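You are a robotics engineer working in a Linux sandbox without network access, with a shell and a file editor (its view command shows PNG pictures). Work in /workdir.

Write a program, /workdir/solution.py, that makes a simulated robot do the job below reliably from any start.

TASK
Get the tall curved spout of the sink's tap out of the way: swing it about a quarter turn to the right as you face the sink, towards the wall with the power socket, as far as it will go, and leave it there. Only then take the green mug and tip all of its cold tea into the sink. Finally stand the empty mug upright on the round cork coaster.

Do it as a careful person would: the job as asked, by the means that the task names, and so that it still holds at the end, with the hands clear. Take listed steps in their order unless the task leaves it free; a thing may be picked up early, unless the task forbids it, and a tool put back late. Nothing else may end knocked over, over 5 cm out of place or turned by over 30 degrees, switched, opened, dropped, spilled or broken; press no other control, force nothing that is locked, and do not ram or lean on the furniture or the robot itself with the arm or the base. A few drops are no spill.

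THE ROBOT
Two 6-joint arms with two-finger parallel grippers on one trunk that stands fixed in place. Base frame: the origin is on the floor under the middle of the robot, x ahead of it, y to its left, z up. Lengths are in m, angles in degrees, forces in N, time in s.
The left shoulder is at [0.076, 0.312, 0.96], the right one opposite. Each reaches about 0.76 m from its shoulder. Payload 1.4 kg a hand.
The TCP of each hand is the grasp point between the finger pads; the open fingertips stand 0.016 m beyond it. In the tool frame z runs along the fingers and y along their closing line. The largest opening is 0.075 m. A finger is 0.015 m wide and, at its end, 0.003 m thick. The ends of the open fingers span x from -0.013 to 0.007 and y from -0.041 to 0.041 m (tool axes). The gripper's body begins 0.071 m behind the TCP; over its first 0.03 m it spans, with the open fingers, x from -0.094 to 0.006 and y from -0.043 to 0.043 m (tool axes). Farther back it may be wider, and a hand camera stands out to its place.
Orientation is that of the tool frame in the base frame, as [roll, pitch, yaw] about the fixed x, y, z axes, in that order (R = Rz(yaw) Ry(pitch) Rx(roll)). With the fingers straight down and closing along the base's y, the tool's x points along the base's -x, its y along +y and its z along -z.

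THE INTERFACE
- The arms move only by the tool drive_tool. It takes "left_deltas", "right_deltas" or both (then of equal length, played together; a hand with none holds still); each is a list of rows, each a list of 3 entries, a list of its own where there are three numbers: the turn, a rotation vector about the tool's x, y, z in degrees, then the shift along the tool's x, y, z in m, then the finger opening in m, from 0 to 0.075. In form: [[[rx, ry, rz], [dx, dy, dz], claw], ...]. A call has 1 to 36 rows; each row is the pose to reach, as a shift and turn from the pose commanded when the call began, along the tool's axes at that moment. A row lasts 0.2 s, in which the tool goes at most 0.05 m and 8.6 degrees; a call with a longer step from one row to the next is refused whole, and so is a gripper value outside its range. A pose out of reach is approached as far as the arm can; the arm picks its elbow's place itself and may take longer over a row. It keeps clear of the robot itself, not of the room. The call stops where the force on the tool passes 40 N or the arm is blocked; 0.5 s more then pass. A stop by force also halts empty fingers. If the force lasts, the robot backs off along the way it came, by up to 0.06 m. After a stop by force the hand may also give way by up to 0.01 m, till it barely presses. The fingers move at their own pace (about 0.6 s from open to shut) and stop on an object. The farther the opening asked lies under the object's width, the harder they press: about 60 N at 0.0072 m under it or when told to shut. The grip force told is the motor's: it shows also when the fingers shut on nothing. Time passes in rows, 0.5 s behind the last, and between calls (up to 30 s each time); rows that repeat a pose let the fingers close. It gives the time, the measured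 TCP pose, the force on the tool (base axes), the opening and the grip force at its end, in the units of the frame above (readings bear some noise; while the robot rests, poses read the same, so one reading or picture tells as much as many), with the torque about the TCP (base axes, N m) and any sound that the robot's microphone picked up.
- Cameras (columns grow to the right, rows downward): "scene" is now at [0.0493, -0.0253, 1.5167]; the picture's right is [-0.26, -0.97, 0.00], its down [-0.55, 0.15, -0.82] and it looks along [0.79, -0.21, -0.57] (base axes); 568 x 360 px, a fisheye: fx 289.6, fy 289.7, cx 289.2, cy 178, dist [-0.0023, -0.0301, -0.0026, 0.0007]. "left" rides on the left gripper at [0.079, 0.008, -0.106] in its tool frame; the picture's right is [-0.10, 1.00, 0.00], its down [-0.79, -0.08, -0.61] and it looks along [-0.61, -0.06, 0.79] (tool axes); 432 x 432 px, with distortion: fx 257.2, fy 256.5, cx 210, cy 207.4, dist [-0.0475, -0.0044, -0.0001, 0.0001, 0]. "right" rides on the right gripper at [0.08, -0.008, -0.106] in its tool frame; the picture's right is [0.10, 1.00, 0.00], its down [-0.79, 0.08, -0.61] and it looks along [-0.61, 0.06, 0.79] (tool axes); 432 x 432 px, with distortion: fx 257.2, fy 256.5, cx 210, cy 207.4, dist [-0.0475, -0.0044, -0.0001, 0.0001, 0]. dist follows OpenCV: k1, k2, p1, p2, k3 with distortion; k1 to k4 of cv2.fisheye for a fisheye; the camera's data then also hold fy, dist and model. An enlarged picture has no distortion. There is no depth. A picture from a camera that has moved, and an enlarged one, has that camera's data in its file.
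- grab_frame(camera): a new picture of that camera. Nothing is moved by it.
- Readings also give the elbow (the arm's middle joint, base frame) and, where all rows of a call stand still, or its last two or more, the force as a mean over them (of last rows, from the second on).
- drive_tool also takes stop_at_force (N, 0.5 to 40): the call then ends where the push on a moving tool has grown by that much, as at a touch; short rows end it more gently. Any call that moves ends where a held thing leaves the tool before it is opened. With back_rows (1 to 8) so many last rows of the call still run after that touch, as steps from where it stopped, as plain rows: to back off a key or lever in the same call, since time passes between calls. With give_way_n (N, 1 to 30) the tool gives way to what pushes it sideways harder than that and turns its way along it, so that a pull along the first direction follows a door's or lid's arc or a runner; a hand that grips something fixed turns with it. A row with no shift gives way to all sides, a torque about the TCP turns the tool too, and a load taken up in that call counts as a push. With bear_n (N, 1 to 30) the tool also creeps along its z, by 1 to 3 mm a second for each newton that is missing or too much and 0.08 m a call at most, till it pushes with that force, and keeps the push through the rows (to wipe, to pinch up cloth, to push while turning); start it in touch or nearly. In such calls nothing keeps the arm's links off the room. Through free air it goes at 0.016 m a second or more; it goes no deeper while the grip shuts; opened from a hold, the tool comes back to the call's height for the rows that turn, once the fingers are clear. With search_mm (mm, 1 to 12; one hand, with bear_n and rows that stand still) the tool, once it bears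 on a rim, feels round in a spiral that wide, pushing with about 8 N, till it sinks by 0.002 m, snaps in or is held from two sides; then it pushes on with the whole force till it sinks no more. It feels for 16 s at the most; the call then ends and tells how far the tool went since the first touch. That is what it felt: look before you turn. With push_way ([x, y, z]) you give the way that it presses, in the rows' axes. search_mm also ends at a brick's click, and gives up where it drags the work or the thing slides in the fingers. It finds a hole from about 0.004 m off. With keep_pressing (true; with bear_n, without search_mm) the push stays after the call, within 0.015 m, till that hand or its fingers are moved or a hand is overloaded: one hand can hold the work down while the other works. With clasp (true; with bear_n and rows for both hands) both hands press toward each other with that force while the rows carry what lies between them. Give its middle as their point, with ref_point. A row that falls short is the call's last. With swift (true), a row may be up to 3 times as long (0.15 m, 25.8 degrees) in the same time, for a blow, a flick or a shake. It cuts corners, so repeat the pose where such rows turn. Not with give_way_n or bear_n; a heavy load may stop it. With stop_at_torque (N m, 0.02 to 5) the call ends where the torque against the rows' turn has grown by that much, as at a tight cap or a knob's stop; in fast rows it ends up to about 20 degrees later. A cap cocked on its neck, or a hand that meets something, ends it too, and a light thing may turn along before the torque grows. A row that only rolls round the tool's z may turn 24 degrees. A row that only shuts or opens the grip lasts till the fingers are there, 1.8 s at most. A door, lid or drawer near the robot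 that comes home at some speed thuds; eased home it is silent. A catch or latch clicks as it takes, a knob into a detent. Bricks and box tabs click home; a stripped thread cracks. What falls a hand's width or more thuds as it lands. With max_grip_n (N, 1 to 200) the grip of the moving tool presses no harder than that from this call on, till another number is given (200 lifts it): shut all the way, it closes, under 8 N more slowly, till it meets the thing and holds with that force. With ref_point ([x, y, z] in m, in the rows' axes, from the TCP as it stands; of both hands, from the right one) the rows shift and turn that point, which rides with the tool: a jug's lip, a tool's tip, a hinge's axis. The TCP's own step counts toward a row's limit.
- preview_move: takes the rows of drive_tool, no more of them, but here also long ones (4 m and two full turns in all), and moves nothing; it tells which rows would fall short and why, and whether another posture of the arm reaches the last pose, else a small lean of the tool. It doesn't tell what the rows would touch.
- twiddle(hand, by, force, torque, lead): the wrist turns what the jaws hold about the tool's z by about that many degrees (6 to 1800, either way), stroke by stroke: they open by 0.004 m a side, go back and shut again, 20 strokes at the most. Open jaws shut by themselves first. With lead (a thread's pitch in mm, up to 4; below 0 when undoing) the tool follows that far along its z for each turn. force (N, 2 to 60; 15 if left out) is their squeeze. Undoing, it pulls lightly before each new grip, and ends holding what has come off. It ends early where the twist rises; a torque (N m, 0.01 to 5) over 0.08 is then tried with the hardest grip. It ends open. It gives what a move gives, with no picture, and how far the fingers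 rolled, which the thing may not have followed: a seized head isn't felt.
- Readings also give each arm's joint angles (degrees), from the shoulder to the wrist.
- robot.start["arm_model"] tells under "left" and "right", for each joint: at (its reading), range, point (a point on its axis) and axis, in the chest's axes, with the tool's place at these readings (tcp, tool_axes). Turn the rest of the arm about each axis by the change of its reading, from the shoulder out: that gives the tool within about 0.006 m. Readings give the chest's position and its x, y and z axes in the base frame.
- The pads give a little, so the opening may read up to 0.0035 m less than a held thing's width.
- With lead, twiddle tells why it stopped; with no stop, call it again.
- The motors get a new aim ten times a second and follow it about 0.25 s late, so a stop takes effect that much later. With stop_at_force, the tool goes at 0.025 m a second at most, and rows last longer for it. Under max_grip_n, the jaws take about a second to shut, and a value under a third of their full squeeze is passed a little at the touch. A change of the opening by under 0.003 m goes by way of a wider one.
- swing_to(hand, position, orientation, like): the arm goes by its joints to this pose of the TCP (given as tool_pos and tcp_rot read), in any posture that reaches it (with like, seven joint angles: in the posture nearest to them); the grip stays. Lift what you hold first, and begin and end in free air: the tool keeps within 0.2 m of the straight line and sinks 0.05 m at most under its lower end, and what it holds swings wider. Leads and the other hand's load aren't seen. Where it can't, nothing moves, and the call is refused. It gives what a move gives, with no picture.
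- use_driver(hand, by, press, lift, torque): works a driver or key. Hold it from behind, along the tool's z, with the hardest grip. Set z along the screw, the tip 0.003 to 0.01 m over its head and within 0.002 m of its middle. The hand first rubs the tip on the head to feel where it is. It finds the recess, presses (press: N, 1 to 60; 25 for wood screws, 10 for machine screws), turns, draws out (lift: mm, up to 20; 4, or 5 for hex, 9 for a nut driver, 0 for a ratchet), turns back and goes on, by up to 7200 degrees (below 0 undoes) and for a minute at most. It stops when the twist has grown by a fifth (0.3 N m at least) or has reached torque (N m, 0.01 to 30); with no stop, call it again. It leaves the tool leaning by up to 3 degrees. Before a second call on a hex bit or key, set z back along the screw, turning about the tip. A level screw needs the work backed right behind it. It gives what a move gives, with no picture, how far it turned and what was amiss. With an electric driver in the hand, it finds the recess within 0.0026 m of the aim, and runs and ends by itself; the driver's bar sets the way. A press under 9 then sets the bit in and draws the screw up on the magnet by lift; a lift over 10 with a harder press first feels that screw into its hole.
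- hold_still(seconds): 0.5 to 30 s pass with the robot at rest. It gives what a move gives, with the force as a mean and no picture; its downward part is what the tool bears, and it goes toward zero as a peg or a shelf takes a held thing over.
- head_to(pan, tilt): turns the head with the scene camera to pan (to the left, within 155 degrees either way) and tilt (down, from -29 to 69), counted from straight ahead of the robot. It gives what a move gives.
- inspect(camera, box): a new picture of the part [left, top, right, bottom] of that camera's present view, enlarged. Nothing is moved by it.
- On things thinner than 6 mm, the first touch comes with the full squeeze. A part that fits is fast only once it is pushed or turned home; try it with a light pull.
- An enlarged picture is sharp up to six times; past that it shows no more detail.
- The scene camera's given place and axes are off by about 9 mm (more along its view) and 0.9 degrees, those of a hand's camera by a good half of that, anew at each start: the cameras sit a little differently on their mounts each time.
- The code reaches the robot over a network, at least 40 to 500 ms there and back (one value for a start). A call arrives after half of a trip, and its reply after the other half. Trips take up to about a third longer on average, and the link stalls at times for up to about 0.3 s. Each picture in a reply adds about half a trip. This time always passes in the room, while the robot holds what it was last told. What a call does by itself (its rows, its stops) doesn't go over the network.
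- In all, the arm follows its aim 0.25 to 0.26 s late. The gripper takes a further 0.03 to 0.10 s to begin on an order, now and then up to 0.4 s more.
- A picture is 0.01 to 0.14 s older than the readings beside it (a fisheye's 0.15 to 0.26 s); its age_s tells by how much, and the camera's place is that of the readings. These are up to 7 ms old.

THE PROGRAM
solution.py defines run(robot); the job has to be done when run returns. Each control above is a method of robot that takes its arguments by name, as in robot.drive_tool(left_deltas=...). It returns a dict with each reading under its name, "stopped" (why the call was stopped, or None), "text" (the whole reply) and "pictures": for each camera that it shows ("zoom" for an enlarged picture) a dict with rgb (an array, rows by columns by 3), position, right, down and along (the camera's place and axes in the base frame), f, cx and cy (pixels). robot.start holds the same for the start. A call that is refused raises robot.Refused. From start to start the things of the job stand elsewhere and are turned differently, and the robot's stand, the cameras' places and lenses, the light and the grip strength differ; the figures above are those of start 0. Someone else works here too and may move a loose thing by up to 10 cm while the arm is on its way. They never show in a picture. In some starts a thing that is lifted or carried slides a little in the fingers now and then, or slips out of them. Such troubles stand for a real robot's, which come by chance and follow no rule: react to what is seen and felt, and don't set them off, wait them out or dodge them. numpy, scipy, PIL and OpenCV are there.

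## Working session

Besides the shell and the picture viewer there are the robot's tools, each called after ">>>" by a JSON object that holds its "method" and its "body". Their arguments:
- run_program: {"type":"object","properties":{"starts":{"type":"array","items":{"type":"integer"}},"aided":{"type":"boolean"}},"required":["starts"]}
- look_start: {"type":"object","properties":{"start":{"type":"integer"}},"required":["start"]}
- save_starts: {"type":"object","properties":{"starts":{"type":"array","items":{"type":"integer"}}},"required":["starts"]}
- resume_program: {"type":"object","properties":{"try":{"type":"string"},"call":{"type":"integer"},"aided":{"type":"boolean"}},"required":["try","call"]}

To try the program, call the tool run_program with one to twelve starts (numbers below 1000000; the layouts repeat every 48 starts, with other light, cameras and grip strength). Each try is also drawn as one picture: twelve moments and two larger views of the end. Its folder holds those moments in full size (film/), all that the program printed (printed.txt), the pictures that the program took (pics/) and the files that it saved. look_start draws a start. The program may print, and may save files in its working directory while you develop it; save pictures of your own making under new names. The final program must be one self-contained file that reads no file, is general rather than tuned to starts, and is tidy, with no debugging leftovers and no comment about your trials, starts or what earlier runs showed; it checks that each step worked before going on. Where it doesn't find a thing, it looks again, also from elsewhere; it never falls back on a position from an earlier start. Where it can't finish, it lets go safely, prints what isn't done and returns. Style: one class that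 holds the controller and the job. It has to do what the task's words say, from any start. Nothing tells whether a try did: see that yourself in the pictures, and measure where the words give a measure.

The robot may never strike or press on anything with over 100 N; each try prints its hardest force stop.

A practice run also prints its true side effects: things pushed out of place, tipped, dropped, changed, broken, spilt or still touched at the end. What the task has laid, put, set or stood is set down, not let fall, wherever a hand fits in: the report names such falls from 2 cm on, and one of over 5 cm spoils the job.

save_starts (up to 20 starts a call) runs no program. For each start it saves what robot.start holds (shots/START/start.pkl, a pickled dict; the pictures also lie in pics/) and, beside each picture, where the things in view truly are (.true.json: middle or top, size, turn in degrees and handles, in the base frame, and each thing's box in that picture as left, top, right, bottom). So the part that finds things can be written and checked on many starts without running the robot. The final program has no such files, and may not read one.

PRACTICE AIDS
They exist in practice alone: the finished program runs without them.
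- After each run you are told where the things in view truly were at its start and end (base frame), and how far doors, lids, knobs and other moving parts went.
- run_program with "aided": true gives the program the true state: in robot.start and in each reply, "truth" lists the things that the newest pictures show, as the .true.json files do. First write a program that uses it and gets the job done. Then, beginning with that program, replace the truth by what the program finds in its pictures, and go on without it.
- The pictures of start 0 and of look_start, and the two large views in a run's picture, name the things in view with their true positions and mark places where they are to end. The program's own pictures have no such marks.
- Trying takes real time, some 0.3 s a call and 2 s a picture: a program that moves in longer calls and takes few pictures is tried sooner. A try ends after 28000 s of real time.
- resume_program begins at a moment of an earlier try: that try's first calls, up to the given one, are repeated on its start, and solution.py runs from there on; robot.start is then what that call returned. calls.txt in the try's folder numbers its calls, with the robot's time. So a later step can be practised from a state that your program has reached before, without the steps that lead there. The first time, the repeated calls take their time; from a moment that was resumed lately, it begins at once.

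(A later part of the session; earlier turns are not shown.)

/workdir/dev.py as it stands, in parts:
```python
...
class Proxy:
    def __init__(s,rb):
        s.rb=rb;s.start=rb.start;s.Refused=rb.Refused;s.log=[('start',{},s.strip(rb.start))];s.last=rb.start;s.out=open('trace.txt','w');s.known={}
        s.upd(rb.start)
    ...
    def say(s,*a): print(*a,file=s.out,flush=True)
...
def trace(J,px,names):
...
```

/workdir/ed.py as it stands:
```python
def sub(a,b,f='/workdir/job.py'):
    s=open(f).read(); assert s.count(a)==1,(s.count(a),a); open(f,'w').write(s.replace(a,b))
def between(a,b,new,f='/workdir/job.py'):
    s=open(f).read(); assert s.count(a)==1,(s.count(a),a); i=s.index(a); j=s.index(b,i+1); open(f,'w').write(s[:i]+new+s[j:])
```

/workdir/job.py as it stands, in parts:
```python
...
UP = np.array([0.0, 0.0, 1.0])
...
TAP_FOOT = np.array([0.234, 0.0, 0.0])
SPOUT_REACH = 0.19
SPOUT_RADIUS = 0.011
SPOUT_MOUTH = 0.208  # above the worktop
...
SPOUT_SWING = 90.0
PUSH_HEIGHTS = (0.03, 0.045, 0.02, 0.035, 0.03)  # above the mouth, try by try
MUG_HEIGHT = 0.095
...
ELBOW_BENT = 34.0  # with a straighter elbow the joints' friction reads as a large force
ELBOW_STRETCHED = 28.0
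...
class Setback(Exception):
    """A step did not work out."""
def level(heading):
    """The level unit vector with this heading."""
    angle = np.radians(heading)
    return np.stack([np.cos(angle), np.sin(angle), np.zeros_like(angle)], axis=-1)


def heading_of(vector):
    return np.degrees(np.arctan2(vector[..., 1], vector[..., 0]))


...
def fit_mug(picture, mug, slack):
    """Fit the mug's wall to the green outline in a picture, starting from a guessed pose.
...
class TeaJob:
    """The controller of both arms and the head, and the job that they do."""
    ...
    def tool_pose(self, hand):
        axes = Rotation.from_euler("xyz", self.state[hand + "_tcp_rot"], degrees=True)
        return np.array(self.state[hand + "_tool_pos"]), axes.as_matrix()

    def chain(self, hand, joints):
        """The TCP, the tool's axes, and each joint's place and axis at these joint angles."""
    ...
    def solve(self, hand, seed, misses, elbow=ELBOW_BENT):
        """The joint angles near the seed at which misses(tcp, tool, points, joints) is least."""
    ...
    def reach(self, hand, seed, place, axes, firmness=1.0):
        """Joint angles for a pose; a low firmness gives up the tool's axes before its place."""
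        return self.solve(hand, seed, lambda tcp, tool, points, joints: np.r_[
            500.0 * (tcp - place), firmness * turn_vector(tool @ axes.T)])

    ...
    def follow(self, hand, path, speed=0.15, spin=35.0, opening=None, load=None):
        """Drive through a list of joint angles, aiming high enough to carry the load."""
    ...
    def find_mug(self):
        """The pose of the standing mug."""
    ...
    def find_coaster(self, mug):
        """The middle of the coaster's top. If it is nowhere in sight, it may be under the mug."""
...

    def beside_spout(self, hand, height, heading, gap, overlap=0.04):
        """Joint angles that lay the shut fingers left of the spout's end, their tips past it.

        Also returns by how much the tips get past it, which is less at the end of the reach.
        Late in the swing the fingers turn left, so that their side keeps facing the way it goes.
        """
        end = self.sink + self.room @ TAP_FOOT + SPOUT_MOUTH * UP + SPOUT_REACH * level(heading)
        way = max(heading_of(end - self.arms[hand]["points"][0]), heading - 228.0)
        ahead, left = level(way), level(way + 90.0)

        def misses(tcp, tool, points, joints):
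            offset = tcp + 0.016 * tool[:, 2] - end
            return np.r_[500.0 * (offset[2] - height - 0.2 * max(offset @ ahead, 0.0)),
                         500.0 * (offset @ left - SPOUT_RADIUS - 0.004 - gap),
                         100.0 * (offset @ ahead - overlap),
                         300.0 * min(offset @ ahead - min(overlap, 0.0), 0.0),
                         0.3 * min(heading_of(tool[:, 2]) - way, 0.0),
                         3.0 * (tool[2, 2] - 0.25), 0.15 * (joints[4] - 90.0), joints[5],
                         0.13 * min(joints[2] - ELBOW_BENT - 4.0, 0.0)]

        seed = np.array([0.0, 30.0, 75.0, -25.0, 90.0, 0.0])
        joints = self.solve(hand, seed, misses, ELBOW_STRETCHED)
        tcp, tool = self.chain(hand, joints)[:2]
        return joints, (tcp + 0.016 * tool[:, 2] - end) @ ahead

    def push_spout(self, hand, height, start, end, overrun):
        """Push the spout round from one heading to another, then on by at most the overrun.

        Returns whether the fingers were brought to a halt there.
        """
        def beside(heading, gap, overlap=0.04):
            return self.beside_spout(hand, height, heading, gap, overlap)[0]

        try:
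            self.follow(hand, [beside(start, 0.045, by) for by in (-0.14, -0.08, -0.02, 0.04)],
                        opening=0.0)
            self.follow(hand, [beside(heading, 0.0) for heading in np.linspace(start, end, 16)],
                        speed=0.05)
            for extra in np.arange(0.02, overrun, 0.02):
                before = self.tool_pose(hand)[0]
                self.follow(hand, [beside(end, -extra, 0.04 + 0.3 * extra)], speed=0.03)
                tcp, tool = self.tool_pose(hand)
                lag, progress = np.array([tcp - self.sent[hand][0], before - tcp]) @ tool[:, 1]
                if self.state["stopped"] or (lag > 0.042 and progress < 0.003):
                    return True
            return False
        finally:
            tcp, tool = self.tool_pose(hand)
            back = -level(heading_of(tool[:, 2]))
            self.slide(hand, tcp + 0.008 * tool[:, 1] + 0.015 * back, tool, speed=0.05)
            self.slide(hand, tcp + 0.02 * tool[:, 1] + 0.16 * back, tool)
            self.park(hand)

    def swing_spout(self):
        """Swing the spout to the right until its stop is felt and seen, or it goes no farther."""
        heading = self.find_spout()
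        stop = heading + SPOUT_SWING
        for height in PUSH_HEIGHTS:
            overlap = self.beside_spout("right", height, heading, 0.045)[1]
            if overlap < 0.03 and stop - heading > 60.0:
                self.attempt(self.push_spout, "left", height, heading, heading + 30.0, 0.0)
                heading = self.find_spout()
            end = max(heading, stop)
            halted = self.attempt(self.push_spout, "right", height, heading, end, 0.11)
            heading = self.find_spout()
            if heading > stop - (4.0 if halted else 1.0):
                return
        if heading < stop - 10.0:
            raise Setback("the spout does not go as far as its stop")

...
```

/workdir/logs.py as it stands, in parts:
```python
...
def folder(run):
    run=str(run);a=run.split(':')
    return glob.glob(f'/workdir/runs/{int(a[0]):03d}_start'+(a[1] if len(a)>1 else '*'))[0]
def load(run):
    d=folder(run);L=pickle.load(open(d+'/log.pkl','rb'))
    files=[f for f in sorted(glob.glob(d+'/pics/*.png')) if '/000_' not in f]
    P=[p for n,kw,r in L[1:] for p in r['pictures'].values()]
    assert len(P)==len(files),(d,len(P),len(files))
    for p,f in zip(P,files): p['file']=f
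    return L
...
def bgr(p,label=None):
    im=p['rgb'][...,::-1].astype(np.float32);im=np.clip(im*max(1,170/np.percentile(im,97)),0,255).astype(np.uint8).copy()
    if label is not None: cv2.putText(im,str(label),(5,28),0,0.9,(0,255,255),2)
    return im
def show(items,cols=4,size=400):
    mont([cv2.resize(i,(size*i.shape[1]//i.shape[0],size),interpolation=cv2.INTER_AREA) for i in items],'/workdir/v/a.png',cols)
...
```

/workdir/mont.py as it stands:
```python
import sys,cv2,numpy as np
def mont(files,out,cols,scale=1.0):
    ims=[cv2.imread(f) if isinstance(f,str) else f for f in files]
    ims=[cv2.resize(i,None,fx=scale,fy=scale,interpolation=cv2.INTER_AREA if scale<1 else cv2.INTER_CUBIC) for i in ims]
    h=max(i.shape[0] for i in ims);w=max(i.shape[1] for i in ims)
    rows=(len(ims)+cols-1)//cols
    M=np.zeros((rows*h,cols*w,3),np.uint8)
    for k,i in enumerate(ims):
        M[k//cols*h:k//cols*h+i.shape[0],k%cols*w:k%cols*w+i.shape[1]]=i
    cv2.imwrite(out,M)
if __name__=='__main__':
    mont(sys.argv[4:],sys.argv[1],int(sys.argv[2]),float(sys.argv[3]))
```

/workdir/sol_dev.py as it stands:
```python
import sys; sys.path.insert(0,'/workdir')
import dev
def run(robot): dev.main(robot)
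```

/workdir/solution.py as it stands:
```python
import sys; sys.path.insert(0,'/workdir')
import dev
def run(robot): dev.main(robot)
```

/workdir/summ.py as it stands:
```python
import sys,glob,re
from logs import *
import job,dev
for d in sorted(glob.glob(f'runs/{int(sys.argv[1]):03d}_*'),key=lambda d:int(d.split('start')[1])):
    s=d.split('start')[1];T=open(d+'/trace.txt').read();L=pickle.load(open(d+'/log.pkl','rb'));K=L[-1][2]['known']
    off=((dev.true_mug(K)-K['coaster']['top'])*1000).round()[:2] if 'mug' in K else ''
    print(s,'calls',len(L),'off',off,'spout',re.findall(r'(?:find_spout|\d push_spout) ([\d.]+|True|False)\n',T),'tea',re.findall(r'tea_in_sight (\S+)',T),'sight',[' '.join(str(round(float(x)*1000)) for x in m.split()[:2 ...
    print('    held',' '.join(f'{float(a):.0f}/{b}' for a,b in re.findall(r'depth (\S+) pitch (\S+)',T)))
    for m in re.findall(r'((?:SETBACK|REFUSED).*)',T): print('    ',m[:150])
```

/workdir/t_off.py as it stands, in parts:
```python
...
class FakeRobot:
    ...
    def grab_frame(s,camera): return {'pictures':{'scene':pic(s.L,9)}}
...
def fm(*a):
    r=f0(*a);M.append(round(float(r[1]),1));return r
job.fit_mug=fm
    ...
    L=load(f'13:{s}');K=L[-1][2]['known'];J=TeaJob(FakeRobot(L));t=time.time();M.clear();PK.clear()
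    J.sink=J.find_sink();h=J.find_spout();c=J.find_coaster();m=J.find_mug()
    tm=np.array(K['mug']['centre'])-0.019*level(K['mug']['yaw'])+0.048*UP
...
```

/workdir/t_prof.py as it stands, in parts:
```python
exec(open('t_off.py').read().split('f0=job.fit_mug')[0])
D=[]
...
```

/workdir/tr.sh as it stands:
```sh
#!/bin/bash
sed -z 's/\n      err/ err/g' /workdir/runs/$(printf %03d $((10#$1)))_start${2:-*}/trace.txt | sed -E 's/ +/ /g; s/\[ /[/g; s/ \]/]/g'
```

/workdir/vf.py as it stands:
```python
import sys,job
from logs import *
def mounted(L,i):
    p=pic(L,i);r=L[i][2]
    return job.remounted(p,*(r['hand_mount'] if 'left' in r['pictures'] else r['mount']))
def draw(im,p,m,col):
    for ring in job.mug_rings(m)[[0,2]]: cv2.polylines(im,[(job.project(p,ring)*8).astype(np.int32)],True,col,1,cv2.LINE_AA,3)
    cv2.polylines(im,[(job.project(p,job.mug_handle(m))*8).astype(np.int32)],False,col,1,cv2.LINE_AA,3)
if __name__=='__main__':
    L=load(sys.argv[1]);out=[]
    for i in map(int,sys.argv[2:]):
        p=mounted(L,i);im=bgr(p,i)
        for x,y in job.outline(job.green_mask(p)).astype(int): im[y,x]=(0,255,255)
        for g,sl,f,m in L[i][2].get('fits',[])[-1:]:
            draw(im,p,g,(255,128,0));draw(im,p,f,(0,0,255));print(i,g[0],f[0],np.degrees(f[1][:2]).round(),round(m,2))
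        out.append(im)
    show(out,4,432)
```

```bash
cd /workdir && python3 - <<'E'
from ed import *
sub('''        try:
            self.follow(hand, [beside(start, 0.045, by)''','''        # The fingers go along with the spout rather than slide on it, which would jam.
        headings = np.linspace(start, end, 16)
        first = self.beside_spout(hand, height, start, 0.0)[1]
        overlaps = np.minimum(first + 0.005 + 0.0005 * (headings - start), 0.04)
        try:
            self.follow(hand, [beside(start, 0.045, by)''')
sub('''[beside(heading, 0.0) for heading in np.linspace(start, end, 16)],''','''[beside(heading, 0.0, by) for heading, by in zip(headings, overlaps)],''')
sub('''            overlap = self.beside_spout("right", height, heading, 0.045)[1]
            if overlap < 0.03 and stop - heading > 60.0:
''','''            left, right = (self.beside_spout(hand, height, heading, 0.0)[1] for hand in self.arms)
            if right < min(left, 0.03) and stop - heading > 60.0:
''')
s=open('t_off.py').read().replace("c=J.find_coaster();m=J.find_mug()","m=J.find_mug();c=J.find_coaster(m)").replace("float(r[1]),1)","float(r[1]),2)");open('t_off.py','w').write(s)
E
python3 t_off.py; python3 -c "
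import job,numpy as np
from vf import *
L=load('16:12');p=mounted(L,34);p['rgb'][:]=100
print(job.fit_mug(p,L[34][2]['fits'][0][0],(0.02,0.003,1)))"; cmp sol_dev.py solution.py
```

```text
22 [ 1 -3] 151.5 [-1 -6] [-2 -7  3] [0.3 0. ] -2 [0.88, 0.89, 0.08, 0.11] [[0.88, 0.66], [1.0]] 5 1.7
31 [1 2] 150.0 [ 0 -2] [ 3  1 -2] [0.3 0.2] -2 [1.0, 1.0, 0.06, 0.12] [[0.97, 0.6], [0.98]] 5 1.5
9 [ 4 -3] 150.0 [ 3 -6] [ 5 -5  0] [0.5 0.1] 2 [0.87, 0.87, 0.03, 0.04] [[0.94, 0.67], [0.98, 0.24, 0.1]] 5 1.4
12 [1 1] 148.5 [-1 -2] [-1 -3  1] [0.1 0.3] 0 [0.87, 0.87, 0.17, 0.19] [[0.98, 0.62], [0.99]] 5 1.4
20 [-2  4] 151.5 [-4 -2] [-4 -3  3] [-0.2  0. ] 3 [0.81, 0.82, 0.09, 0.09] [[0.91, 0.62], [0.99]] 5 1.5
6 [-8  5] 150.0 [-8  4] [-9  5  2] [0.6 0.1] 3 [0.87, 0.87, 0.13, 0.18] [[0.86, 0.69], [0.98, 0.13, 0.11]] 5 1.5
13 [-5  7] 150.0 [-6  5] [-5  6  2] [0.4 0.3] 2 [1.0, 1.0, 0.15, 0.18] [[0.95, 0.69], [0.99]] 5 1.5
25 [-11   1] 150.0 [-13  -2] [-13  -4   3] [0.4 0.1] -2 [0.88, 0.88, 0.13, 0.16] [[0.82, 0.67], [1.0, 0.39, 0.21]] 5 1.5
1 [1 4] 150.0 [-1  2] [ 2  5 -1] [0.6 0.3] -3 [1.0, 1.0, 0.14, 0.16] [[0.9, 0.71], [0.99, 0.26, 0.24]] 5 1.6
5 [-11  -2] 150.0 [-15  -5] [-11  -3   0] [0.3 0.4] -2 [1.0, 1.0, 0.11, 0.13] [[0.96, 0.69], [0.99, 0.12]] 5 1.4
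14 [ 1 -6] 150.0 [-3 -9] [ 0 -9 -1] [0.2 0.2] 0 [0.96, 0.96, 0.09, 0.12] [[0.98, 0.66], [0.99]] 5 1.4
26 [-8 -3] 151.5 [-9 -7] [-8 -9  2] [ 0.2 -0.1] -4 [0.86, 0.86, 0.11, 0.11] [[0.83, 0.67], [0.99]] 5 1.4
(array([[0.495, 0.41 , 1.005],
       [0.   , 0.   , 1.   ],
       [0.   , 0.   , 0.   ]]), np.float64(0.0))
```

>>> {"method": "run_program", "body": {"starts": [20,9,57,12,22], "aided": true}}

```text
start 20: the program ran to its end; ended at 213 s after 110 calls; force stops 0; side effects: none; picture: runs/019_start20/film.png
truly, at the start (base frame, m): tap spout middle [0.861, 0.013, 1.182], turned to -30.0 degrees (shut 0.0, open 60.0); mug middle [0.497, 0.406, 0.957], turned -177.0 degrees; sink bowl middle [0.695, -0.026, 0.752], turned -90.0 degrees; coaster top [0.774, 0.36, 0.916], turned 91.0 degrees; sponge middle [0.498, 0.53, 0.926]; mug middle [0.538, -0.59, 0.957], turned -120.0 degrees; kitchen scale tare button middle [0.492, 0.675, 0.929], slid to -0.0 (shut 0.0, open 0.002)
truly, at the end (base frame, m): tap spout middle [0.889, -0.093, 1.182], turned to 60.0 degrees (shut 0.0, open 60.0); mug middle [0.753, 0.352, 0.963], turned -150.0 degrees; sink bowl middle [0.695, -0.026, 0.752], turned -90.0 degrees; sponge middle [0.498, 0.53, 0.926]; mug middle [0.538, -0.59, 0.957], turned -120.0 degrees; teapot lid middle [0.557, -0.794, 1.039], turned -100.0 degrees; kitchen scale middle [0.578, 0.73, 0.919], turned -90.0 degrees; teapot middle [0.558, -0.79, 0.969], turned -100.0 degrees
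truly, parts that move: tap spout turns from 0 (shut) to 60 (open) degrees: -30 at the start, -30 to 60 on the way, 60 at the end; kitchen scale tare button slides from 0 (shut) to 2 (open) mm: -0 at the start, -0 to -0 on the way, -0 at the end; tap lever turns from 0 (shut) to 40 (open) degrees: -0 at the start, -0 to -0 on the way, -0 at the end; top service counter drawer slides from 0 (shut) to 475 (open) mm: 0 at the start, 0 to 0 on the way, 0 at the end; second service counter drawer slides from 0 (shut) to 475 (open) mm: 0 at the start, 0 to 0 on the way, 0 at the end

start 9: the program ran to its end; ended at 128 s after 72 calls; force stops 0; side effects: none; picture: runs/019_start9/film.png
truly, at the start (base frame, m): tap spout middle [0.861, -0.187, 1.182], turned to -30.0 degrees (shut 0.0, open 60.0); mug middle [0.463, 0.185, 0.957], turned 130.0 degrees; sink bowl middle [0.695, -0.226, 0.752], turned -90.0 degrees; coaster top [0.653, 0.112, 0.916], turned 83.0 degrees; sponge middle [0.498, 0.33, 0.926]; kitchen scale tare button middle [0.492, 0.475, 0.929], slid to -0.0 (shut 0.0, open 0.002); kitchen scale middle [0.578, 0.53, 0.919], turned -90.0 degrees; top service counter drawer middle [0.625, 0.443, 0.779], slid to 0.0 (shut 0.0, open 0.475); coaster middle [0.653, 0.112, 0.913], turned 83.0 degrees; tumbler middle [0.721, 0.32, 0.956], turned -90.0 degrees; second service counter drawer middle [0.625, 0.443, 0.635], slid to 0.0 (shut 0.0, open 0.475)
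truly, at the end (base frame, m): tap spout middle [0.886, -0.291, 1.182], turned to 57.1 degrees (shut 0.0, open 60.0); mug middle [0.637, 0.121, 0.963], turned 147.0 degrees; sink bowl middle [0.695, -0.226, 0.752], turned -90.0 degrees; coaster top [0.653, 0.112, 0.916], turned 83.0 degrees; sponge middle [0.498, 0.33, 0.926]; kitchen scale middle [0.578, 0.53, 0.919], turned -90.0 degrees; mug middle [0.538, -0.79, 0.957], turned -120.0 degrees
truly, parts that move: tap spout turns from 0 (shut) to 60 (open) degrees: -30 at the start, -30 to 57.1 on the way, 57.1 at the end; kitchen scale tare button slides from 0 (shut) to 2 (open) mm: -0 at the start, -0 to -0 on the way, -0 at the end; top service counter drawer slides from 0 (shut) to 475 (open) mm: 0 at the start, 0 to 0 on the way, 0 at the end; second service counter drawer slides from 0 (shut) to 475 (open) mm: 0 at the start, 0 to 0 on the way, 0 at the end; tap lever turns from 0 (shut) to 40 (open) degrees: -0 at the start, -0 to -0 on the way, -0 at the end

start 57: the program ran to its end; ended at 160 s after 81 calls; force stops 1, the hardest at 40 N; side effects: none; picture: runs/019_start57/film.png
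truly, at the start (base frame, m): tap spout middle [0.861, -0.187, 1.182], turned to -30.0 degrees (shut 0.0, open 60.0); mug middle [0.463, 0.185, 0.957], turned 130.0 degrees; sink bowl middle [0.695, -0.226, 0.752], turned -90.0 degrees; coaster top [0.653, 0.112, 0.916], turned 83.0 degrees; sponge middle [0.498, 0.33, 0.926]; kitchen scale tare button middle [0.492, 0.475, 0.929], slid to -0.0 (shut 0.0, open 0.002); kitchen scale middle [0.578, 0.53, 0.919], turned -90.0 degrees; top service counter drawer middle [0.625, 0.443, 0.779], slid to 0.0 (shut 0.0, open 0.475); coaster middle [0.653, 0.112, 0.913], turned 83.0 degrees; tumbler middle [0.721, 0.32, 0.956], turned -90.0 degrees; second service counter drawer middle [0.625, 0.443, 0.635], slid to 0.0 (shut 0.0, open 0.475)
truly, at the end (base frame, m): tap spout middle [0.889, -0.293, 1.182], turned to 60.0 degrees (shut 0.0, open 60.0); mug middle [0.635, 0.121, 0.963], turned 153.0 degrees; sink bowl middle [0.695, -0.226, 0.752], turned -90.0 degrees; coaster top [0.653, 0.112, 0.916], turned 83.0 degrees; sponge middle [0.498, 0.33, 0.926]; kitchen scale middle [0.578, 0.53, 0.919], turned -90.0 degrees; mug middle [0.538, -0.79, 0.957], turned -120.0 degrees
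truly, parts that move: tap spout turns from 0 (shut) to 60 (open) degrees: -30 at the start, -30 to 60 on the way, 60 at the end; kitchen scale tare button slides from 0 (shut) to 2 (open) mm: -0 at the start, -0 to -0 on the way, -0 at the end; top service counter drawer slides from 0 (shut) to 475 (open) mm: 0 at the start, 0 to 0 on the way, 0 at the end; second service counter drawer slides from 0 (shut) to 475 (open) mm: 0 at the start, 0 to 0 on the way, 0 at the end; tap lever turns from 0 (shut) to 40 (open) degrees: -0 at the start, -0 to -0 on the way, -0 at the end

start 12: the program ran to its end; ended at 150 s after 78 calls; force stops 0; side effects: none; picture: runs/019_start12/film.png
truly, at the start (base frame, m): tap spout middle [0.861, 0.013, 1.182], turned to -30.0 degrees (shut 0.0, open 60.0); mug middle [0.476, 0.401, 0.957], turned -162.0 degrees; sink bowl middle [0.695, -0.026, 0.752], turned -90.0 degrees; coaster top [0.713, 0.297, 0.916], turned -147.0 degrees; sponge middle [0.498, 0.53, 0.926]; mug middle [0.538, -0.59, 0.957], turned -120.0 degrees; coaster middle [0.713, 0.297, 0.913], turned -147.0 degrees
truly, at the end (base frame, m): tap spout middle [0.889, -0.093, 1.182], turned to 60.0 degrees (shut 0.0, open 60.0); mug middle [0.695, 0.291, 0.963], turned -149.0 degrees; sink bowl middle [0.695, -0.026, 0.752], turned -90.0 degrees; coaster top [0.713, 0.297, 0.916], turned -147.0 degrees; sponge middle [0.498, 0.53, 0.926]; mug middle [0.538, -0.59, 0.957], turned -120.0 degrees; teapot lid middle [0.557, -0.794, 1.039], turned -100.0 degrees; teapot middle [0.558, -0.79, 0.969], turned -100.0 degrees
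truly, parts that move: tap spout turns from 0 (shut) to 60 (open) degrees: -30 at the start, -30 to 60 on the way, 60 at the end; kitchen scale tare button slides from 0 (shut) to 2 (open) mm: -0 at the start, -0 to -0 on the way, -0 at the end; tap lever turns from 0 (shut) to 40 (open) degrees: -0 at the start, -0 to -0 on the way, -0 at the end; top service counter drawer slides from 0 (shut) to 475 (open) mm: 0 at the start, 0 to 0 on the way, 0 at the end; second service counter drawer slides from 0 (shut) to 475 (open) mm: 0 at the start, 0 to 0 on the way, 0 at the end

start 22: the program ran to its end; ended at 129 s after 67 calls; force stops 0; side effects: none; picture: runs/019_start22/film.png
truly, at the start (base frame, m): tap spout middle [0.811, -0.037, 1.182], turned to -30.0 degrees (shut 0.0, open 60.0); mug middle [0.418, 0.243, 0.957], turned -97.0 degrees; sink bowl middle [0.644, -0.076, 0.752], turned -90.0 degrees; coaster top [0.676, 0.307, 0.916], turned 77.0 degrees; sponge middle [0.448, 0.48, 0.926]; kitchen scale middle [0.528, 0.68, 0.919], turned -90.0 degrees; tap lever middle [0.878, -0.135, 0.982], turned to -0.0 degrees (shut 0.0, open 40.0); top service counter drawer middle [0.575, 0.593, 0.779], slid to 0.0 (shut 0.0, open 0.475); mug middle [0.488, -0.64, 0.957], turned -120.0 degrees
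truly, at the end (base frame, m): tap spout middle [0.839, -0.143, 1.182], turned to 60.0 degrees (shut 0.0, open 60.0); mug middle [0.679, 0.29, 0.963], turned -76.0 degrees; sink bowl middle [0.644, -0.076, 0.752], turned -90.0 degrees; coaster top [0.676, 0.307, 0.916], turned 77.0 degrees; sponge middle [0.448, 0.48, 0.926]; mug middle [0.488, -0.64, 0.957], turned -120.0 degrees; kitchen scale middle [0.528, 0.68, 0.919], turned -90.0 degrees; teapot lid middle [0.507, -0.844, 1.039], turned -100.0 degrees; teapot middle [0.508, -0.84, 0.969], turned -100.0 degrees
truly, parts that move: tap spout turns from 0 (shut) to 60 (open) degrees: -30 at the start, -30 to 60 on the way, 60 at the end; tap lever turns from 0 (shut) to 40 (open) degrees: -0 at the start, -0 to -0 on the way, -0 at the end; top service counter drawer slides from 0 (shut) to 475 (open) mm: 0 at the start, 0 to 0 on the way, 0 at the end; kitchen scale tare button slides from 0 (shut) to 2 (open) mm: -0 at the start, -0 to -0 on the way, -0 at the end
```

```bash
cd /workdir; python3 summ.py 19; ./tr.sh 19 9 | grep "spout" | grep -v park | cut -c1-140;  ./tr.sh 19 57 | grep "spout" | grep -v park | cut -c1-170
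```

```text
9 calls 73 off [-0. -1.] spout ['150.0', 'True', '238.5'] tea ['0.0'] sight ['3 -5', '3 0']
    held 17/41 17/41 16/46 16/45 18/47 16/45 18/47
12 calls 79 off [-2.  4.] spout ['148.5', 'False', '178.5', 'True', '237.0'] tea ['0.0'] sight ['1 -2', '3 1']
    held 17/40 17/40 16/48 15/52 16/52 15/53 14/55
20 calls 111 off [-5.  3.] spout ['148.5', 'False', '180.0', 'True', '240.0'] tea ['0.0'] sight ['-22 -12', '-14 1', '10 3', '-3 -1']
    held 14/35 13/35 14/44 14/43 15/53 10/58 10/59 13/35 15/37 15/41 14/43
     SETBACK held as it is, the mug cannot be stood on the coaster
22 calls 68 off [-2.  1.] spout ['151.5', 'True', '243.0'] tea ['0.0'] sight ['-18 -6', '0 1']
    held 19/43 20/45 20/47 20/47 22/48 20/47 21/48
57 calls 82 off [-1.  0.] spout ['150.0', '189.0', 'False', '240.0'] tea ['0.0'] sight ['2 -2', '1 3']
    held 17/43 18/44 17/48 16/48 18/49 16/48 17/49
     SETBACK the right arm stopped in row 22 (right hand): the force on the tool passed its limit at 40 N (the readings are from after the stop); the comma
 12 find_spout 150.0
13 push_spout<swing_spout r [0.768 -0.07 1.161] w 0.0 q [18 64 34 -32 90 0] -30.0 err [-5 3 14]
14 push_spout<swing_spout r [0.812 -0.365 1.137] w 0.0 q [-7 70 26 -30 81 0] 52.4 err [2 14 -3]
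15 push_spout<swing_spout r [0.81 -0.374 1.131] w 0.0 q [-8 69 30 -32 81 0] 55.3 err [3 25 -8]
16 push_spout<swing_spout r [0.81 -0.376 1.131] w 0.0 q [-8 69 29 -31 80 0] 55.3 err [5 42 -8]
17 push_spout<swing_spout r [0.797 -0.369 1.12] w 0.0 q [-8 61 46 -38 80 0] 57.1 err [2 -1 -10]
18 push_spout<swing_spout r [0.654 -0.363 1.124] w 0.0 q [-9 26 105 -64 79 0] 57.1 err [4 2 -5]
 20 push_spout True
 22 find_spout 238.5
 12 find_spout 150.0
13 push_spout<swing_spout r [0.768 -0.065 1.156] w 0.1 q [18 64 35 -33 90 0] -30.0 err [-5 3 9]
14 push_spout<swing_spout r [0.77 -0.183 1.12] w 0.1 q [8 51 53 -21 85 2] 8.7 stopped in row 22 (right hand): the force on the tool passed its limit at 40 N (the readings
15 push_spout<swing_spout r [0.755 -0.176 1.115] w 0.1 q [9 46 61 -25 86 2] 8.7 err [1 3 -5]
16 push_spout<swing_spout r [0.611 -0.197 1.118] w 0.1 q [10 13 111 -42 87 2] 8.7 err [1 3 -2]
 20 find_spout 189.0
21 push_spout<swing_spout r [0.769 -0.19 1.173] w 0.1 q [9 50 49 -24 90 0] 8.7 err [-3 2 6]
22 push_spout<swing_spout r [0.806 -0.361 1.161] w 0.1 q [-6 68 27 -31 82 0] 52.2 err [0 13 7]
23 push_spout<swing_spout r [0.806 -0.368 1.155] w 0.1 q [-7 68 28 -32 81 0] 54.7 err [1 24 2]
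24 push_spout<swing_spout r [0.806 -0.371 1.155] w 0.1 q [-8 68 28 -31 80 0] 55.2 err [3 40 3]
25 push_spout<swing_spout r [0.805 -0.378 1.153] w 0.1 q [-8 68 28 -32 80 1] 57.4 err [5 53 2]
26 push_spout<swing_spout r [0.805 -0.382 1.152] w 0.1 q [-9 68 28 -32 79 1] 58.2 err [8 68 2]
27 push_spout<swing_spout r [0.804 -0.388 1.152] w 0.1 q [-9 69 28 -32 78 1] 60.0 err [11 81 3]
28 push_spout<swing_spout r [0.791 -0.38 1.145] w 0.1 q [-9 61 45 -41 78 2] 60.0 err [2 1 -6]
29 push_spout<swing_spout r [0.647 -0.377 1.143] w 0.1 q [-12 26 105 -66 76 2] 60.0 err [4 1 -8]
 31 push_spout False
 33 find_spout 240.0
```

```bash
cd /workdir && ./tr.sh 19 20 | grep -v "park\| fit \|spout\|close_in\|match_co\|hand_mount" | cut -c1-135
```

```text
 10 find_sink [0.696 -0.022 0.91]
 34 find_mug [0.512 0.405 1.007] lean[-0. 0.] h-174 foot [0.513 0.405 0.912] true [0.516 0.407 0.957] -177.0
37 pick_up l [0.473 0.425 1.059] w 40.2 q [-15 -2 104 24 97 5] [0.516 0.407 0.957] 0 err [-1 0 1]
45 set_fingers<pick_up l [0.513 0.446 1.004] w 12.0 q [-16 6 110 6 95 4] [0.525 0.408 0.958] 2 err [1 -2 1]
 held ahead -11 left -30 depth 13.7 pitch 35 side -0
 held ahead -4 left -32 depth 12.8 pitch 35 side 1
47 pick_up l [0.511 0.447 1.038] w 9.2 q [-16 6 101 16 96 4] [0.527 0.413 0.987] 5 err [-1 0 -13]
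 held ahead -1 left -33 depth 14.1 pitch 44 side -0
49 carry<pour l [0.622 0.167 1.042] w 9.1 q [12 42 43 49 84 -6] [0.606 0.141 0.997] 5 err [1 4 3]
 held ahead 0 left -35 depth 13.8 pitch 43 side -1
51 tip<pour l [0.687 0.115 1.058] w 8.2 q [18 43 52 24 84 -60] [0.691 0.118 0.991] 46 err [1 3 -11]
52 tip<pour l [0.61 0.071 1.122] w 7.4 q [24 34 106 -70 81 -114] [0.672 0.078 1.092] 118 err [1 2 5]
 held ahead 2 left -34 depth 14.6 pitch 53 side -1
55 tip<pour l [0.678 0.095 1.078] w 7.1 q [20 38 62 14 84 -73] [0.691 0.099 1.012] 57 err [-4 -3 7]
 56 tea_in_sight 0.0
57 tip<pour l [0.597 0.166 1.035] w 7.0 q [17 46 34 63 104 20] [0.604 0.132 0.986] 4 err [1 1 -5]
 held ahead 3 left -35 depth 10.1 pitch 58 side 0
59 carry<stand_on_coaster l [0.704 0.382 1.053] w 7.0 q [-6 51 34 36 101 17] [0.738 0.349 1.] 25 err [-5 -3 8]
 held ahead 4 left -35 depth 9.5 pitch 59 side 1
 61 sight_coaster [-0.022 -0.012 0.] droop 0.008
SETBACK held as it is, the mug cannot be stood on the coaster
62 carry<let_go l [0.7 0.382 1.047] w 7.0 q [-6 51 33 37 101 17] [0.733 0.348 0.993] 24 err [-2 -1 5]
63 carry<let_go l [0.506 0.441 1.043] w 6.0 q [-18 28 58 64 85 -11] [0.515 0.399 0.995] 1 err [1 1 -2]
64 carry<lower<let_go l [0.507 0.441 1.029] w 6.0 q [-18 26 63 60 85 -11] [0.515 0.399 0.981] 1 err [2 1 -2]
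65 carry<lower<let_go l [0.507 0.442 1.006] w 6.0 q [-18 25 71 52 85 -11] [0.516 0.4 0.958] 0 err [2 2 4]
66 lower<let_go l [0.507 0.442 1.005] w 6.0 q [-18 24 72 52 85 -11] [0.516 0.4 0.958] 1 err [2 2 3]
67 set_fingers<release<let_go l [0.507 0.441 1.005] w 28.6 q [-18 24 72 52 85 -11] [0.516 0.4 0.957] 0 err [2 2 3]
68 release<let_go l [0.504 0.439 1.069] w 28.6 q [-18 29 50 70 84 -11] [0.516 0.4 0.957] 0 err [-1 0 2]
69 release<let_go l [0.501 0.437 1.122] w 28.6 q [-18 31 34 78 84 -11] [0.516 0.4 0.957] 0 err [1 -1 -5]
 73 find_mug [0.512 0.398 1.007] lean[-0. 0.] h-165 foot [0.513 0.398 0.912] true [0.516 0.4 0.957] -166.0
76 pick_up l [0.475 0.418 1.061] w 40.2 q [-14 -2 104 24 97 5] [0.516 0.4 0.957] 0 err [1 0 5]
84 set_fingers<pick_up l [0.513 0.437 1.005] w 11.2 q [-15 6 110 6 95 4] [0.525 0.399 0.958] 2 err [2 -1 2]
 held ahead -12 left -30 depth 13.4 pitch 35 side -0
 held ahead -6 left -33 depth 14.8 pitch 37 side 0
86 pick_up l [0.512 0.439 1.045] w 9.7 q [-15 5 102 16 96 4] [0.525 0.403 0.994] 4 err [1 1 -6]
 held ahead -4 left -34 depth 15.3 pitch 41 side -1
88 carry<stand_on_coaster l [0.733 0.393 1.058] w 9.3 q [-6 54 34 25 100 9] [0.753 0.361 1.001] 17 err [-2 3 10]
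 held ahead -4 left -34 depth 13.8 pitch 43 side -1
 90 sight_coaster [-0.014 0.001 0.] droop 0.01
91 carry<lower<stand_on_coaster l [0.74 0.392 1.047] w 9.3 q [-6 55 34 23 101 10] [0.761 0.359 0.991] 17 err [-4 3 11]
92 carry<lower<stand_on_coaster l [0.746 0.392 1.021] w 9.3 q [-6 57 35 21 101 10] [0.766 0.359 0.966] 16 err [-2 3 13]
93 lower<stand_on_coaster l [0.748 0.392 1.019] w 9.2 q [-6 58 34 21 101 11] [0.767 0.358 0.965] 16 err [0 3 11]
 94 sight_coaster [0.01 0.003 0.] droop 0.016
95 carry<stand_on_coaster l [0.743 0.391 1.039] w 9.2 q [-6 56 33 23 101 11] [0.763 0.358 0.982] 17 err [0 3 -7]
96 carry<lower<stand_on_coaster l [0.737 0.389 1.036] w 9.2 q [-6 56 33 25 101 11] [0.756 0.357 0.979] 15 err [1 3 -8]
97 carry<lower<stand_on_coaster l [0.738 0.389 1.025] w 9.2 q [-6 56 35 24 101 11] [0.757 0.356 0.97] 14 err [-2 3 11]
98 lower<stand_on_coaster l [0.739 0.389 1.018] w 9.2 q [-6 57 34 24 100 10] [0.756 0.355 0.965] 14 err [-2 2 5]
 99 sight_coaster [-0.003 -0.001 0.] droop 0.015
100 set_fingers<stand_on_coaster l [0.74 0.389 1.02] w 19.3 q [-6 57 34 24 101 11] [0.761 0.361 0.965] 8 err [0 2 6]
101 stand_on_coaster l [0.76 0.393 1.024] w 19.3 q [-6 59 34 16 100 10] [0.769 0.361 0.963] 0 err [-3 3 10]
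102 set_fingers<release<stand_on_coaster l [0.763 0.392 1.02] w 28.4 q [-6 60 34 15 100 10] [0.769 0.361 0.963] 0 err [0 2 6]
103 release<stand_on_coaster l [0.765 0.392 1.065] w 28.4 q [-6 57 34 12 99 10] [0.769 0.361 0.963] 0 err [1 1 -12]
104 release<stand_on_coaster l [0.514 0.32 1.135] w 28.4 q [2 -5 102 14 107 12] [0.769 0.361 0.963] 0 err [4 1 -2]
 108 find_mug [0.769 0.362 1.01] lean[-1. -1.] h-150 foot [0.77 0.363 0.915] true [0.769 0.361 0.963] -150.0
```

```bash
cd /workdir && cat >> dev.py <<'E'
def resume(robot,run,call,then):
    import logs
    L=pickle.load(open(logs.folder(run)+'/log.pkl','rb'));st=robot.start
    px=Proxy(robot);px.start=L[0][2];J=px.J=job.TeaJob(px);J.__dict__.update(L[call][2]['J'])
    J.state=st if 'left_tool_pos' in st else [r for _,_,r in L[:call+1] if 'left_tool_pos' in r][-1]
    px.known=dict(L[call][2]['known'])
    job.Setback.__init__=lambda s,m:(Exception.__init__(s,m),px.say('SETBACK',m))[0]
    trace(J,px,['drive','fit_mug','find_mug','match_coaster','note_hold','find_spout','find_sink','tea_in_sight','sight_coaster','push_spout','find_hand_mount'])
    try: then(J,px)
    finally: pickle.dump(px.log,open('log.pkl','wb'))
E
cat > solution.py <<'E'
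import sys; sys.path.insert(0,'/workdir')
import dev,numpy as np
def then(J,px):
    for h in range(158,223,8):
        J.follow('right',[J.beside_spout('right',0.03,h-b,0.0)[0] for b in (4,0)],speed=0.05)
        px.say('      F',J.state['right_contact_force'],J.aim['right'].round())
        if h in (174,190,198,206): px.grab_frame(camera='right')
def run(robot): dev.resume(robot,'19:57',13,then)
E
```

```text
(no output)
```

>>> {"method": "resume_program", "body": {"try": "019_start57", "call": 13, "aided": true}}

```text
start 57: the program crashed; ended at 35 s after 5 calls; force stops 1, the hardest at 40 N; side effects: counter sink tap spout is still touched; counter sink tap spout was not taken as far as it goes; picture: runs/020_start57/film.png
truly, at the start (base frame, m): tap spout middle [0.861, -0.187, 1.182], turned to -30.0 degrees (shut 0.0, open 60.0); mug middle [0.463, 0.185, 0.957], turned 130.0 degrees; sink bowl middle [0.695, -0.226, 0.752], turned -90.0 degrees; coaster top [0.653, 0.112, 0.916], turned 83.0 degrees; sponge middle [0.498, 0.33, 0.926]; kitchen scale tare button middle [0.492, 0.475, 0.929], slid to -0.0 (shut 0.0, open 0.002); kitchen scale middle [0.578, 0.53, 0.919], turned -90.0 degrees; top service counter drawer middle [0.625, 0.443, 0.779], slid to 0.0 (shut 0.0, open 0.475); coaster middle [0.653, 0.112, 0.913], turned 83.0 degrees; tumbler middle [0.721, 0.32, 0.956], turned -90.0 degrees; second service counter drawer middle [0.625, 0.443, 0.635], slid to 0.0 (shut 0.0, open 0.475)
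truly, at the end (base frame, m): tap spout middle [0.851, -0.213, 1.182], turned to -9.3 degrees (shut 0.0, open 60.0); mug middle [0.463, 0.185, 0.957], turned 130.0 degrees; sink bowl middle [0.695, -0.226, 0.752], turned -90.0 degrees; coaster top [0.653, 0.112, 0.916], turned 83.0 degrees; tap lever middle [0.928, -0.285, 0.982], turned to -0.0 degrees (shut 0.0, open 40.0); sink stopper middle [0.922, -0.036, 0.926], turned -90.0 degrees; kitchen scale tare button middle [0.492, 0.475, 0.929], slid to -0.0 (shut 0.0, open 0.002); coaster middle [0.653, 0.112, 0.913], turned 83.0 degrees; sponge middle [0.498, 0.33, 0.926]; kitchen scale middle [0.578, 0.53, 0.919], turned -90.0 degrees
truly, parts that move: tap spout turns from 0 (shut) to 60 (open) degrees: -30 at the start, -30 to -9.3 on the way, -9.3 at the end; kitchen scale tare button slides from 0 (shut) to 2 (open) mm: -0 at the start, -0 to -0 on the way, -0 at the end; top service counter drawer slides from 0 (shut) to 475 (open) mm: 0 at the start, 0 to 0 on the way, 0 at the end; second service counter drawer slides from 0 (shut) to 475 (open) mm: 0 at the start, 0 to 0 on the way, 0 at the end; tap lever turns from 0 (shut) to 40 (open) degrees: -0 at the start, -0 to -0 on the way, -0 at the end
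Traceback (most recent call last):
  File "solution.py", line 8, in run
    def run(robot): dev.resume(robot,'19:57',13,then)
                    ~~~~~~~~~~^^^^^^^^^^^^^^^^^^^^^^^
  File "/workdir/dev.py", line 68, in resume
    try: then(J,px)
         ~~~~^^^^^^
  File "solution.py", line 5, in then
    J.follow('right',[J.beside_spout('right',0.03,h-b,0.0)[0] for b in (4,0)],speed=0.05)
    ~~~~~~~~^^^^^^^^^^^^^^^^^^^^^^^^^^^^^^^^^^^^^^^^^^^^^^^^^^^^^^^^^^^^^^^^^^^^^^^^^^^^^
  File "/workdir/job.py", line 368, in follow
    self.drive(hand, steps[first:first + 36])
    ~~~~~~~~~~^^^^^^^^^^^^^^^^^^^^^^^^^^^^^^^
  File "/workdir/dev.py", line 40, in w
    r=f(*a,**k);i=len(px.log)-1
  File "/workdir/job.py", line 388, in drive
    raise Setback(f"the {hand} arm {stopped or 'does not reach'}")
job.Setback: the right arm stopped in row 6 (right hand): the force on the tool passed its limit at 40 N (the readings are from after the stop); the commanded pose is now the measured one
```

```bash
cd /workdir && cp sol_dev.py solution.py; ./tr.sh 20 | cut -c1-150; python3 - <<'E'
from logs import *
fs=sorted(glob.glob('runs/020_start57/pics/*.png'))[-4:]
show([bgr({'rgb':cv2.imread(f)[...,::-1]}) for f in fs],4,360)
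E
```

```text
1 resume r [0.78 -0.106 1.136] w 0.2 q [15 62 38 -26 88 0] [0.475 0.17 0.957] 0 err [-3 27 -15]
 F [3.7, 4.9, -0.9] [13. 60. 37. -26. 90. 0.]
2 resume r [0.772 -0.122 1.132] w 0.2 q [13 56 44 -22 88 0] [0.475 0.17 0.957] 0 err [-4 36 -20]
 F [6.0, 6.1, 0.5] [11. 55. 44. -24. 90. 0.]
3 resume r [0.765 -0.138 1.131] w 0.2 q [12 52 51 -24 86 1] [0.475 0.17 0.957] 0 err [-7 47 -21]
 F [4.2, 6.9, 0.8] [9. 51. 51. -26. 90. 0.]
5 resume r [0.766 -0.157 1.126] w 0.2 q [10 51 53 -24 85 2] [0.475 0.17 0.957] 0 stopped in row 6 (right hand): the force on the tool passed its limit
SETBACK the right arm stopped in row 6 (right hand): the force on the tool passed its limit at 40 N (the readings are from after the stop); the comman
```

View /workdir/v/a.png

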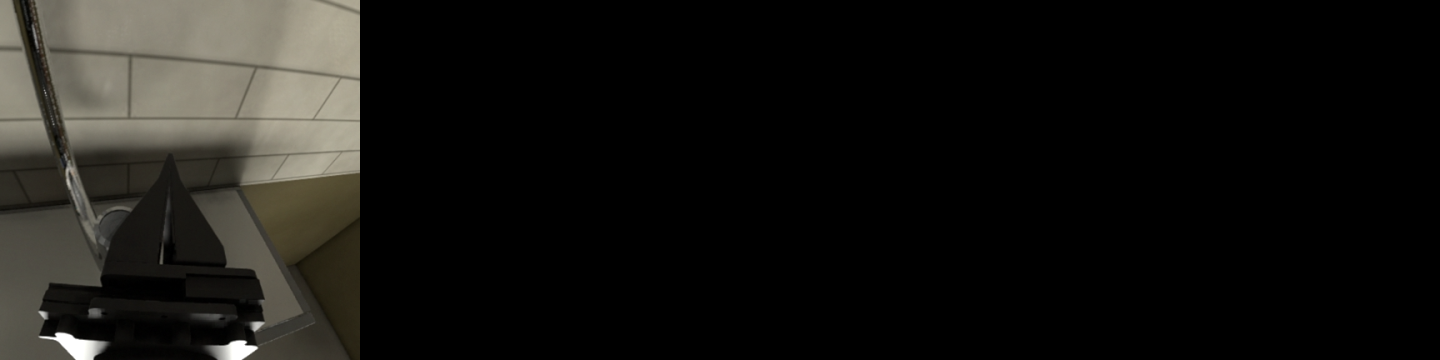

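```bash
cd /workdir && python3 - <<'E'
from ed import *
sub("(0.03, 0.045, 0.02, 0.035, 0.03)","(0.04, 0.05, 0.025, 0.04, 0.03)")
between("    def beside_spout(","        finally:",'''    def beside_spout(self, hand, height, heading, gap, overlap):
        """Joint angles that lay the shut fingers left of the spout's end, their tips past it.

        The fingers are turned so that their side faces roughly the way the spout goes. Also
        returns by how much the tips get past it, which is less at the end of the arm's reach.
        """
        end = self.sink + self.room @ TAP_FOOT + SPOUT_MOUTH * UP + SPOUT_REACH * level(heading)
        way = np.clip(heading_of(end - self.arms[hand]["points"][0]), heading - 228, heading - 145)
        ahead, left = level(way), level(way + 90.0)

        def misses(tcp, tool, points, joints):
            offset = tcp + 0.016 * tool[:, 2] - end
            return np.r_[500.0 * (offset[2] - height - 0.2 * max(offset @ ahead, 0.0)),
                         500.0 * (offset @ left - SPOUT_RADIUS - 0.004 - gap),
                         120.0 * (offset @ ahead - overlap),
                         300.0 * min(offset @ ahead - min(overlap, 0.0), 0.0),
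                         0.3 * (heading_of(tool[:, 2]) - way), 3.0 * (tool[2, 2] - 0.25),
                         0.15 * (joints[4] - 90.0), joints[5],
                         0.13 * min(joints[2] - ELBOW_BENT - 4.0, 0.0)]

        seed = np.array([0.0, 30.0, 75.0, -25.0, 90.0, 0.0])
        joints = self.solve(hand, seed, misses, ELBOW_STRETCHED)
        tcp, tool = self.chain(hand, joints)[:2]
        return joints, (tcp + 0.016 * tool[:, 2] - end) @ ahead

    def push_spout(self, hand, height, start, end, overrun):
        """Push the spout round from one heading to another, then on by at most the overrun.

        Returns whether the fingers were brought to a halt there.
        """
        def beside(heading, gap, farther=0.0):
            overlap = np.interp(heading, [180.0, 220.0], [0.025, 0.04]) + farther
            return self.beside_spout(hand, height, heading, gap, overlap)[0]

        try:
            self.follow(hand, [beside(start, 0.04, by) for by in (-0.16, -0.1, -0.05, 0.0)],
                        opening=0.0)
            self.follow(hand, [beside(heading, 0.0) for heading in np.linspace(start, end, 16)],
                        speed=0.05)
            for extra in np.arange(0.025, overrun, 0.025):
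                self.follow(hand, [beside(end, -extra, 0.2 * extra)], speed=0.03)
                tcp, tool = self.tool_pose(hand)
                if self.state["stopped"] or (tcp - self.sent[hand][0]) @ tool[:, 1] > 0.07:
                    return True
            return False
''')
sub('''            left, right = (self.beside_spout(hand, height, heading, 0.0)[1] for hand in self.arms)
            if right < min(left, 0.03) and stop - heading > 60.0:
''','''            left, right = (self.beside_spout(hand, height, heading, 0.0, 0.03)[1]
                           for hand in ("left", "right"))
            if right < min(left, 0.02) and stop - heading > 60.0:
''')
sub("heading, end, 0.11)","heading, end, 0.13)")
E
cat > t_sp2.py <<'E'
import pickle,json,job,numpy as np,sys
from job import *
np.set_printoptions(precision=3,suppress=True,linewidth=200)
class R: start=pickle.load(open(f'shots/0/start.pkl','rb'))
J=TeaJob(R)
for x in (0.644,0.695):
  for y in (0.024,-0.026,-0.076,-0.126,-0.176,-0.226,-0.276):
    J.sink=np.array([x,y,0.91]);o=[]
    for hand,h,gap,ov in [('left',150,0,0.03),('left',175,0,0.025),('right',150,0,0.03),('right',150,0.04,0.025),('right',165,0,0.025),('right',175,0,0.025),('right',225,0,0.04),('right',240,0,0.04)]:
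        q,ovl=J.beside_spout(hand,0.04,h,gap,ov);tool=J.chain(hand,q)[1];o.append(f'{hand[0]}{h}:{ovl*1000:.0f}/{heading_of(tool[:,2]):.0f}/e{q[2]:.0f}')
    print(x,y,*o)
E
python3 t_sp2.py
```

```text
0.644 0.024 l150:30/-15/e65 l175:25/-22/e66 r150:-18/24/e28 r150:-36/30/e28 r165:20/23/e35 r175:25/29/e47 r225:40/16/e38 r240:24/13/e30
0.644 -0.026 l150:30/-19/e57 l175:25/-26/e56 r150:3/14/e28 r150:-11/22/e28 r165:25/22/e49 r175:25/25/e60 r225:40/12/e47 r240:31/11/e33
0.644 -0.076 l150:30/-23/e46 l175:25/-29/e39 r150:23/11/e33 r150:10/13/e29 r165:25/21/e61 r175:25/21/e69 r225:40/8/e53 r240:36/10/e35
0.644 -0.126 l150:27/-27/e36 l175:13/-33/e31 r150:29/8/e37 r150:23/10/e36 r165:25/20/e70 r175:25/17/e76 r225:40/4/e56 r240:37/9/e36
0.644 -0.176 l150:10/-30/e29 l175:-12/-36/e28 r150:30/7/e51 r150:25/8/e37 r165:25/16/e76 r175:25/13/e81 r225:40/-1/e56 r240:37/9/e36
0.644 -0.226 l150:-16/-33/e28 l175:-41/-38/e28 r150:30/8/e68 r150:25/8/e63 r165:25/11/e80 r175:25/9/e84 r225:40/-3/e55 r240:34/7/e34
0.644 -0.276 l150:-43/-35/e28 l175:-73/-41/e28 r150:30/7/e71 r150:25/8/e72 r165:25/7/e83 r175:25/4/e86 r225:40/-4/e53 r240:28/6/e31
0.695 0.024 l150:29/-14/e37 l175:25/-21/e38 r150:-58/28/e28 r150:-76/31/e28 r165:-16/26/e28 r175:5/27/e29 r225:7/15/e28 r240:-23/13/e28
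0.695 -0.026 l150:21/-18/e33 l175:16/-24/e32 r150:-34/23/e28 r150:-50/27/e28 r165:6/22/e29 r175:21/23/e35 r225:18/11/e28 r240:-14/10/e28
0.695 -0.076 l150:8/-21/e28 l175:-2/-27/e28 r150:-13/18/e28 r150:-27/22/e28 r165:21/21/e35 r175:25/20/e42 r225:24/7/e30 r240:-8/8/e28
0.695 -0.126 l150:-11/-25/e28 l175:-26/-30/e28 r150:5/11/e28 r150:-7/15/e28 r165:25/18/e42 r175:25/16/e53 r225:27/3/e31 r240:-5/7/e28
0.695 -0.176 l150:-33/-28/e28 l175:-52/-33/e28 r150:20/9/e32 r150:11/10/e30 r165:25/15/e52 r175:25/12/e59 r225:28/-0/e31 r240:-5/5/e28
0.695 -0.226 l150:-57/-31/e28 l175:-80/-36/e28 r150:29/7/e37 r150:23/8/e36 r165:25/11/e58 r175:25/8/e64 r225:27/-3/e31 r240:-9/2/e28
0.695 -0.276 l150:-84/-33/e28 l175:-111/-39/e28 r150:30/7/e43 r150:25/7/e45 r165:25/6/e62 r175:25/4/e66 r225:23/-4/e29 r240:-15/-2/e28
```

```bash
cd /workdir && cp sol_dev.py solution.py && python3 - <<'E'
s=open('summ.py').read().replace("'spout',re.findall","'spout',K['tap spout'].get('now'),re.findall");open('summ.py','w').write(s)
E
```

```text
(no output)
```

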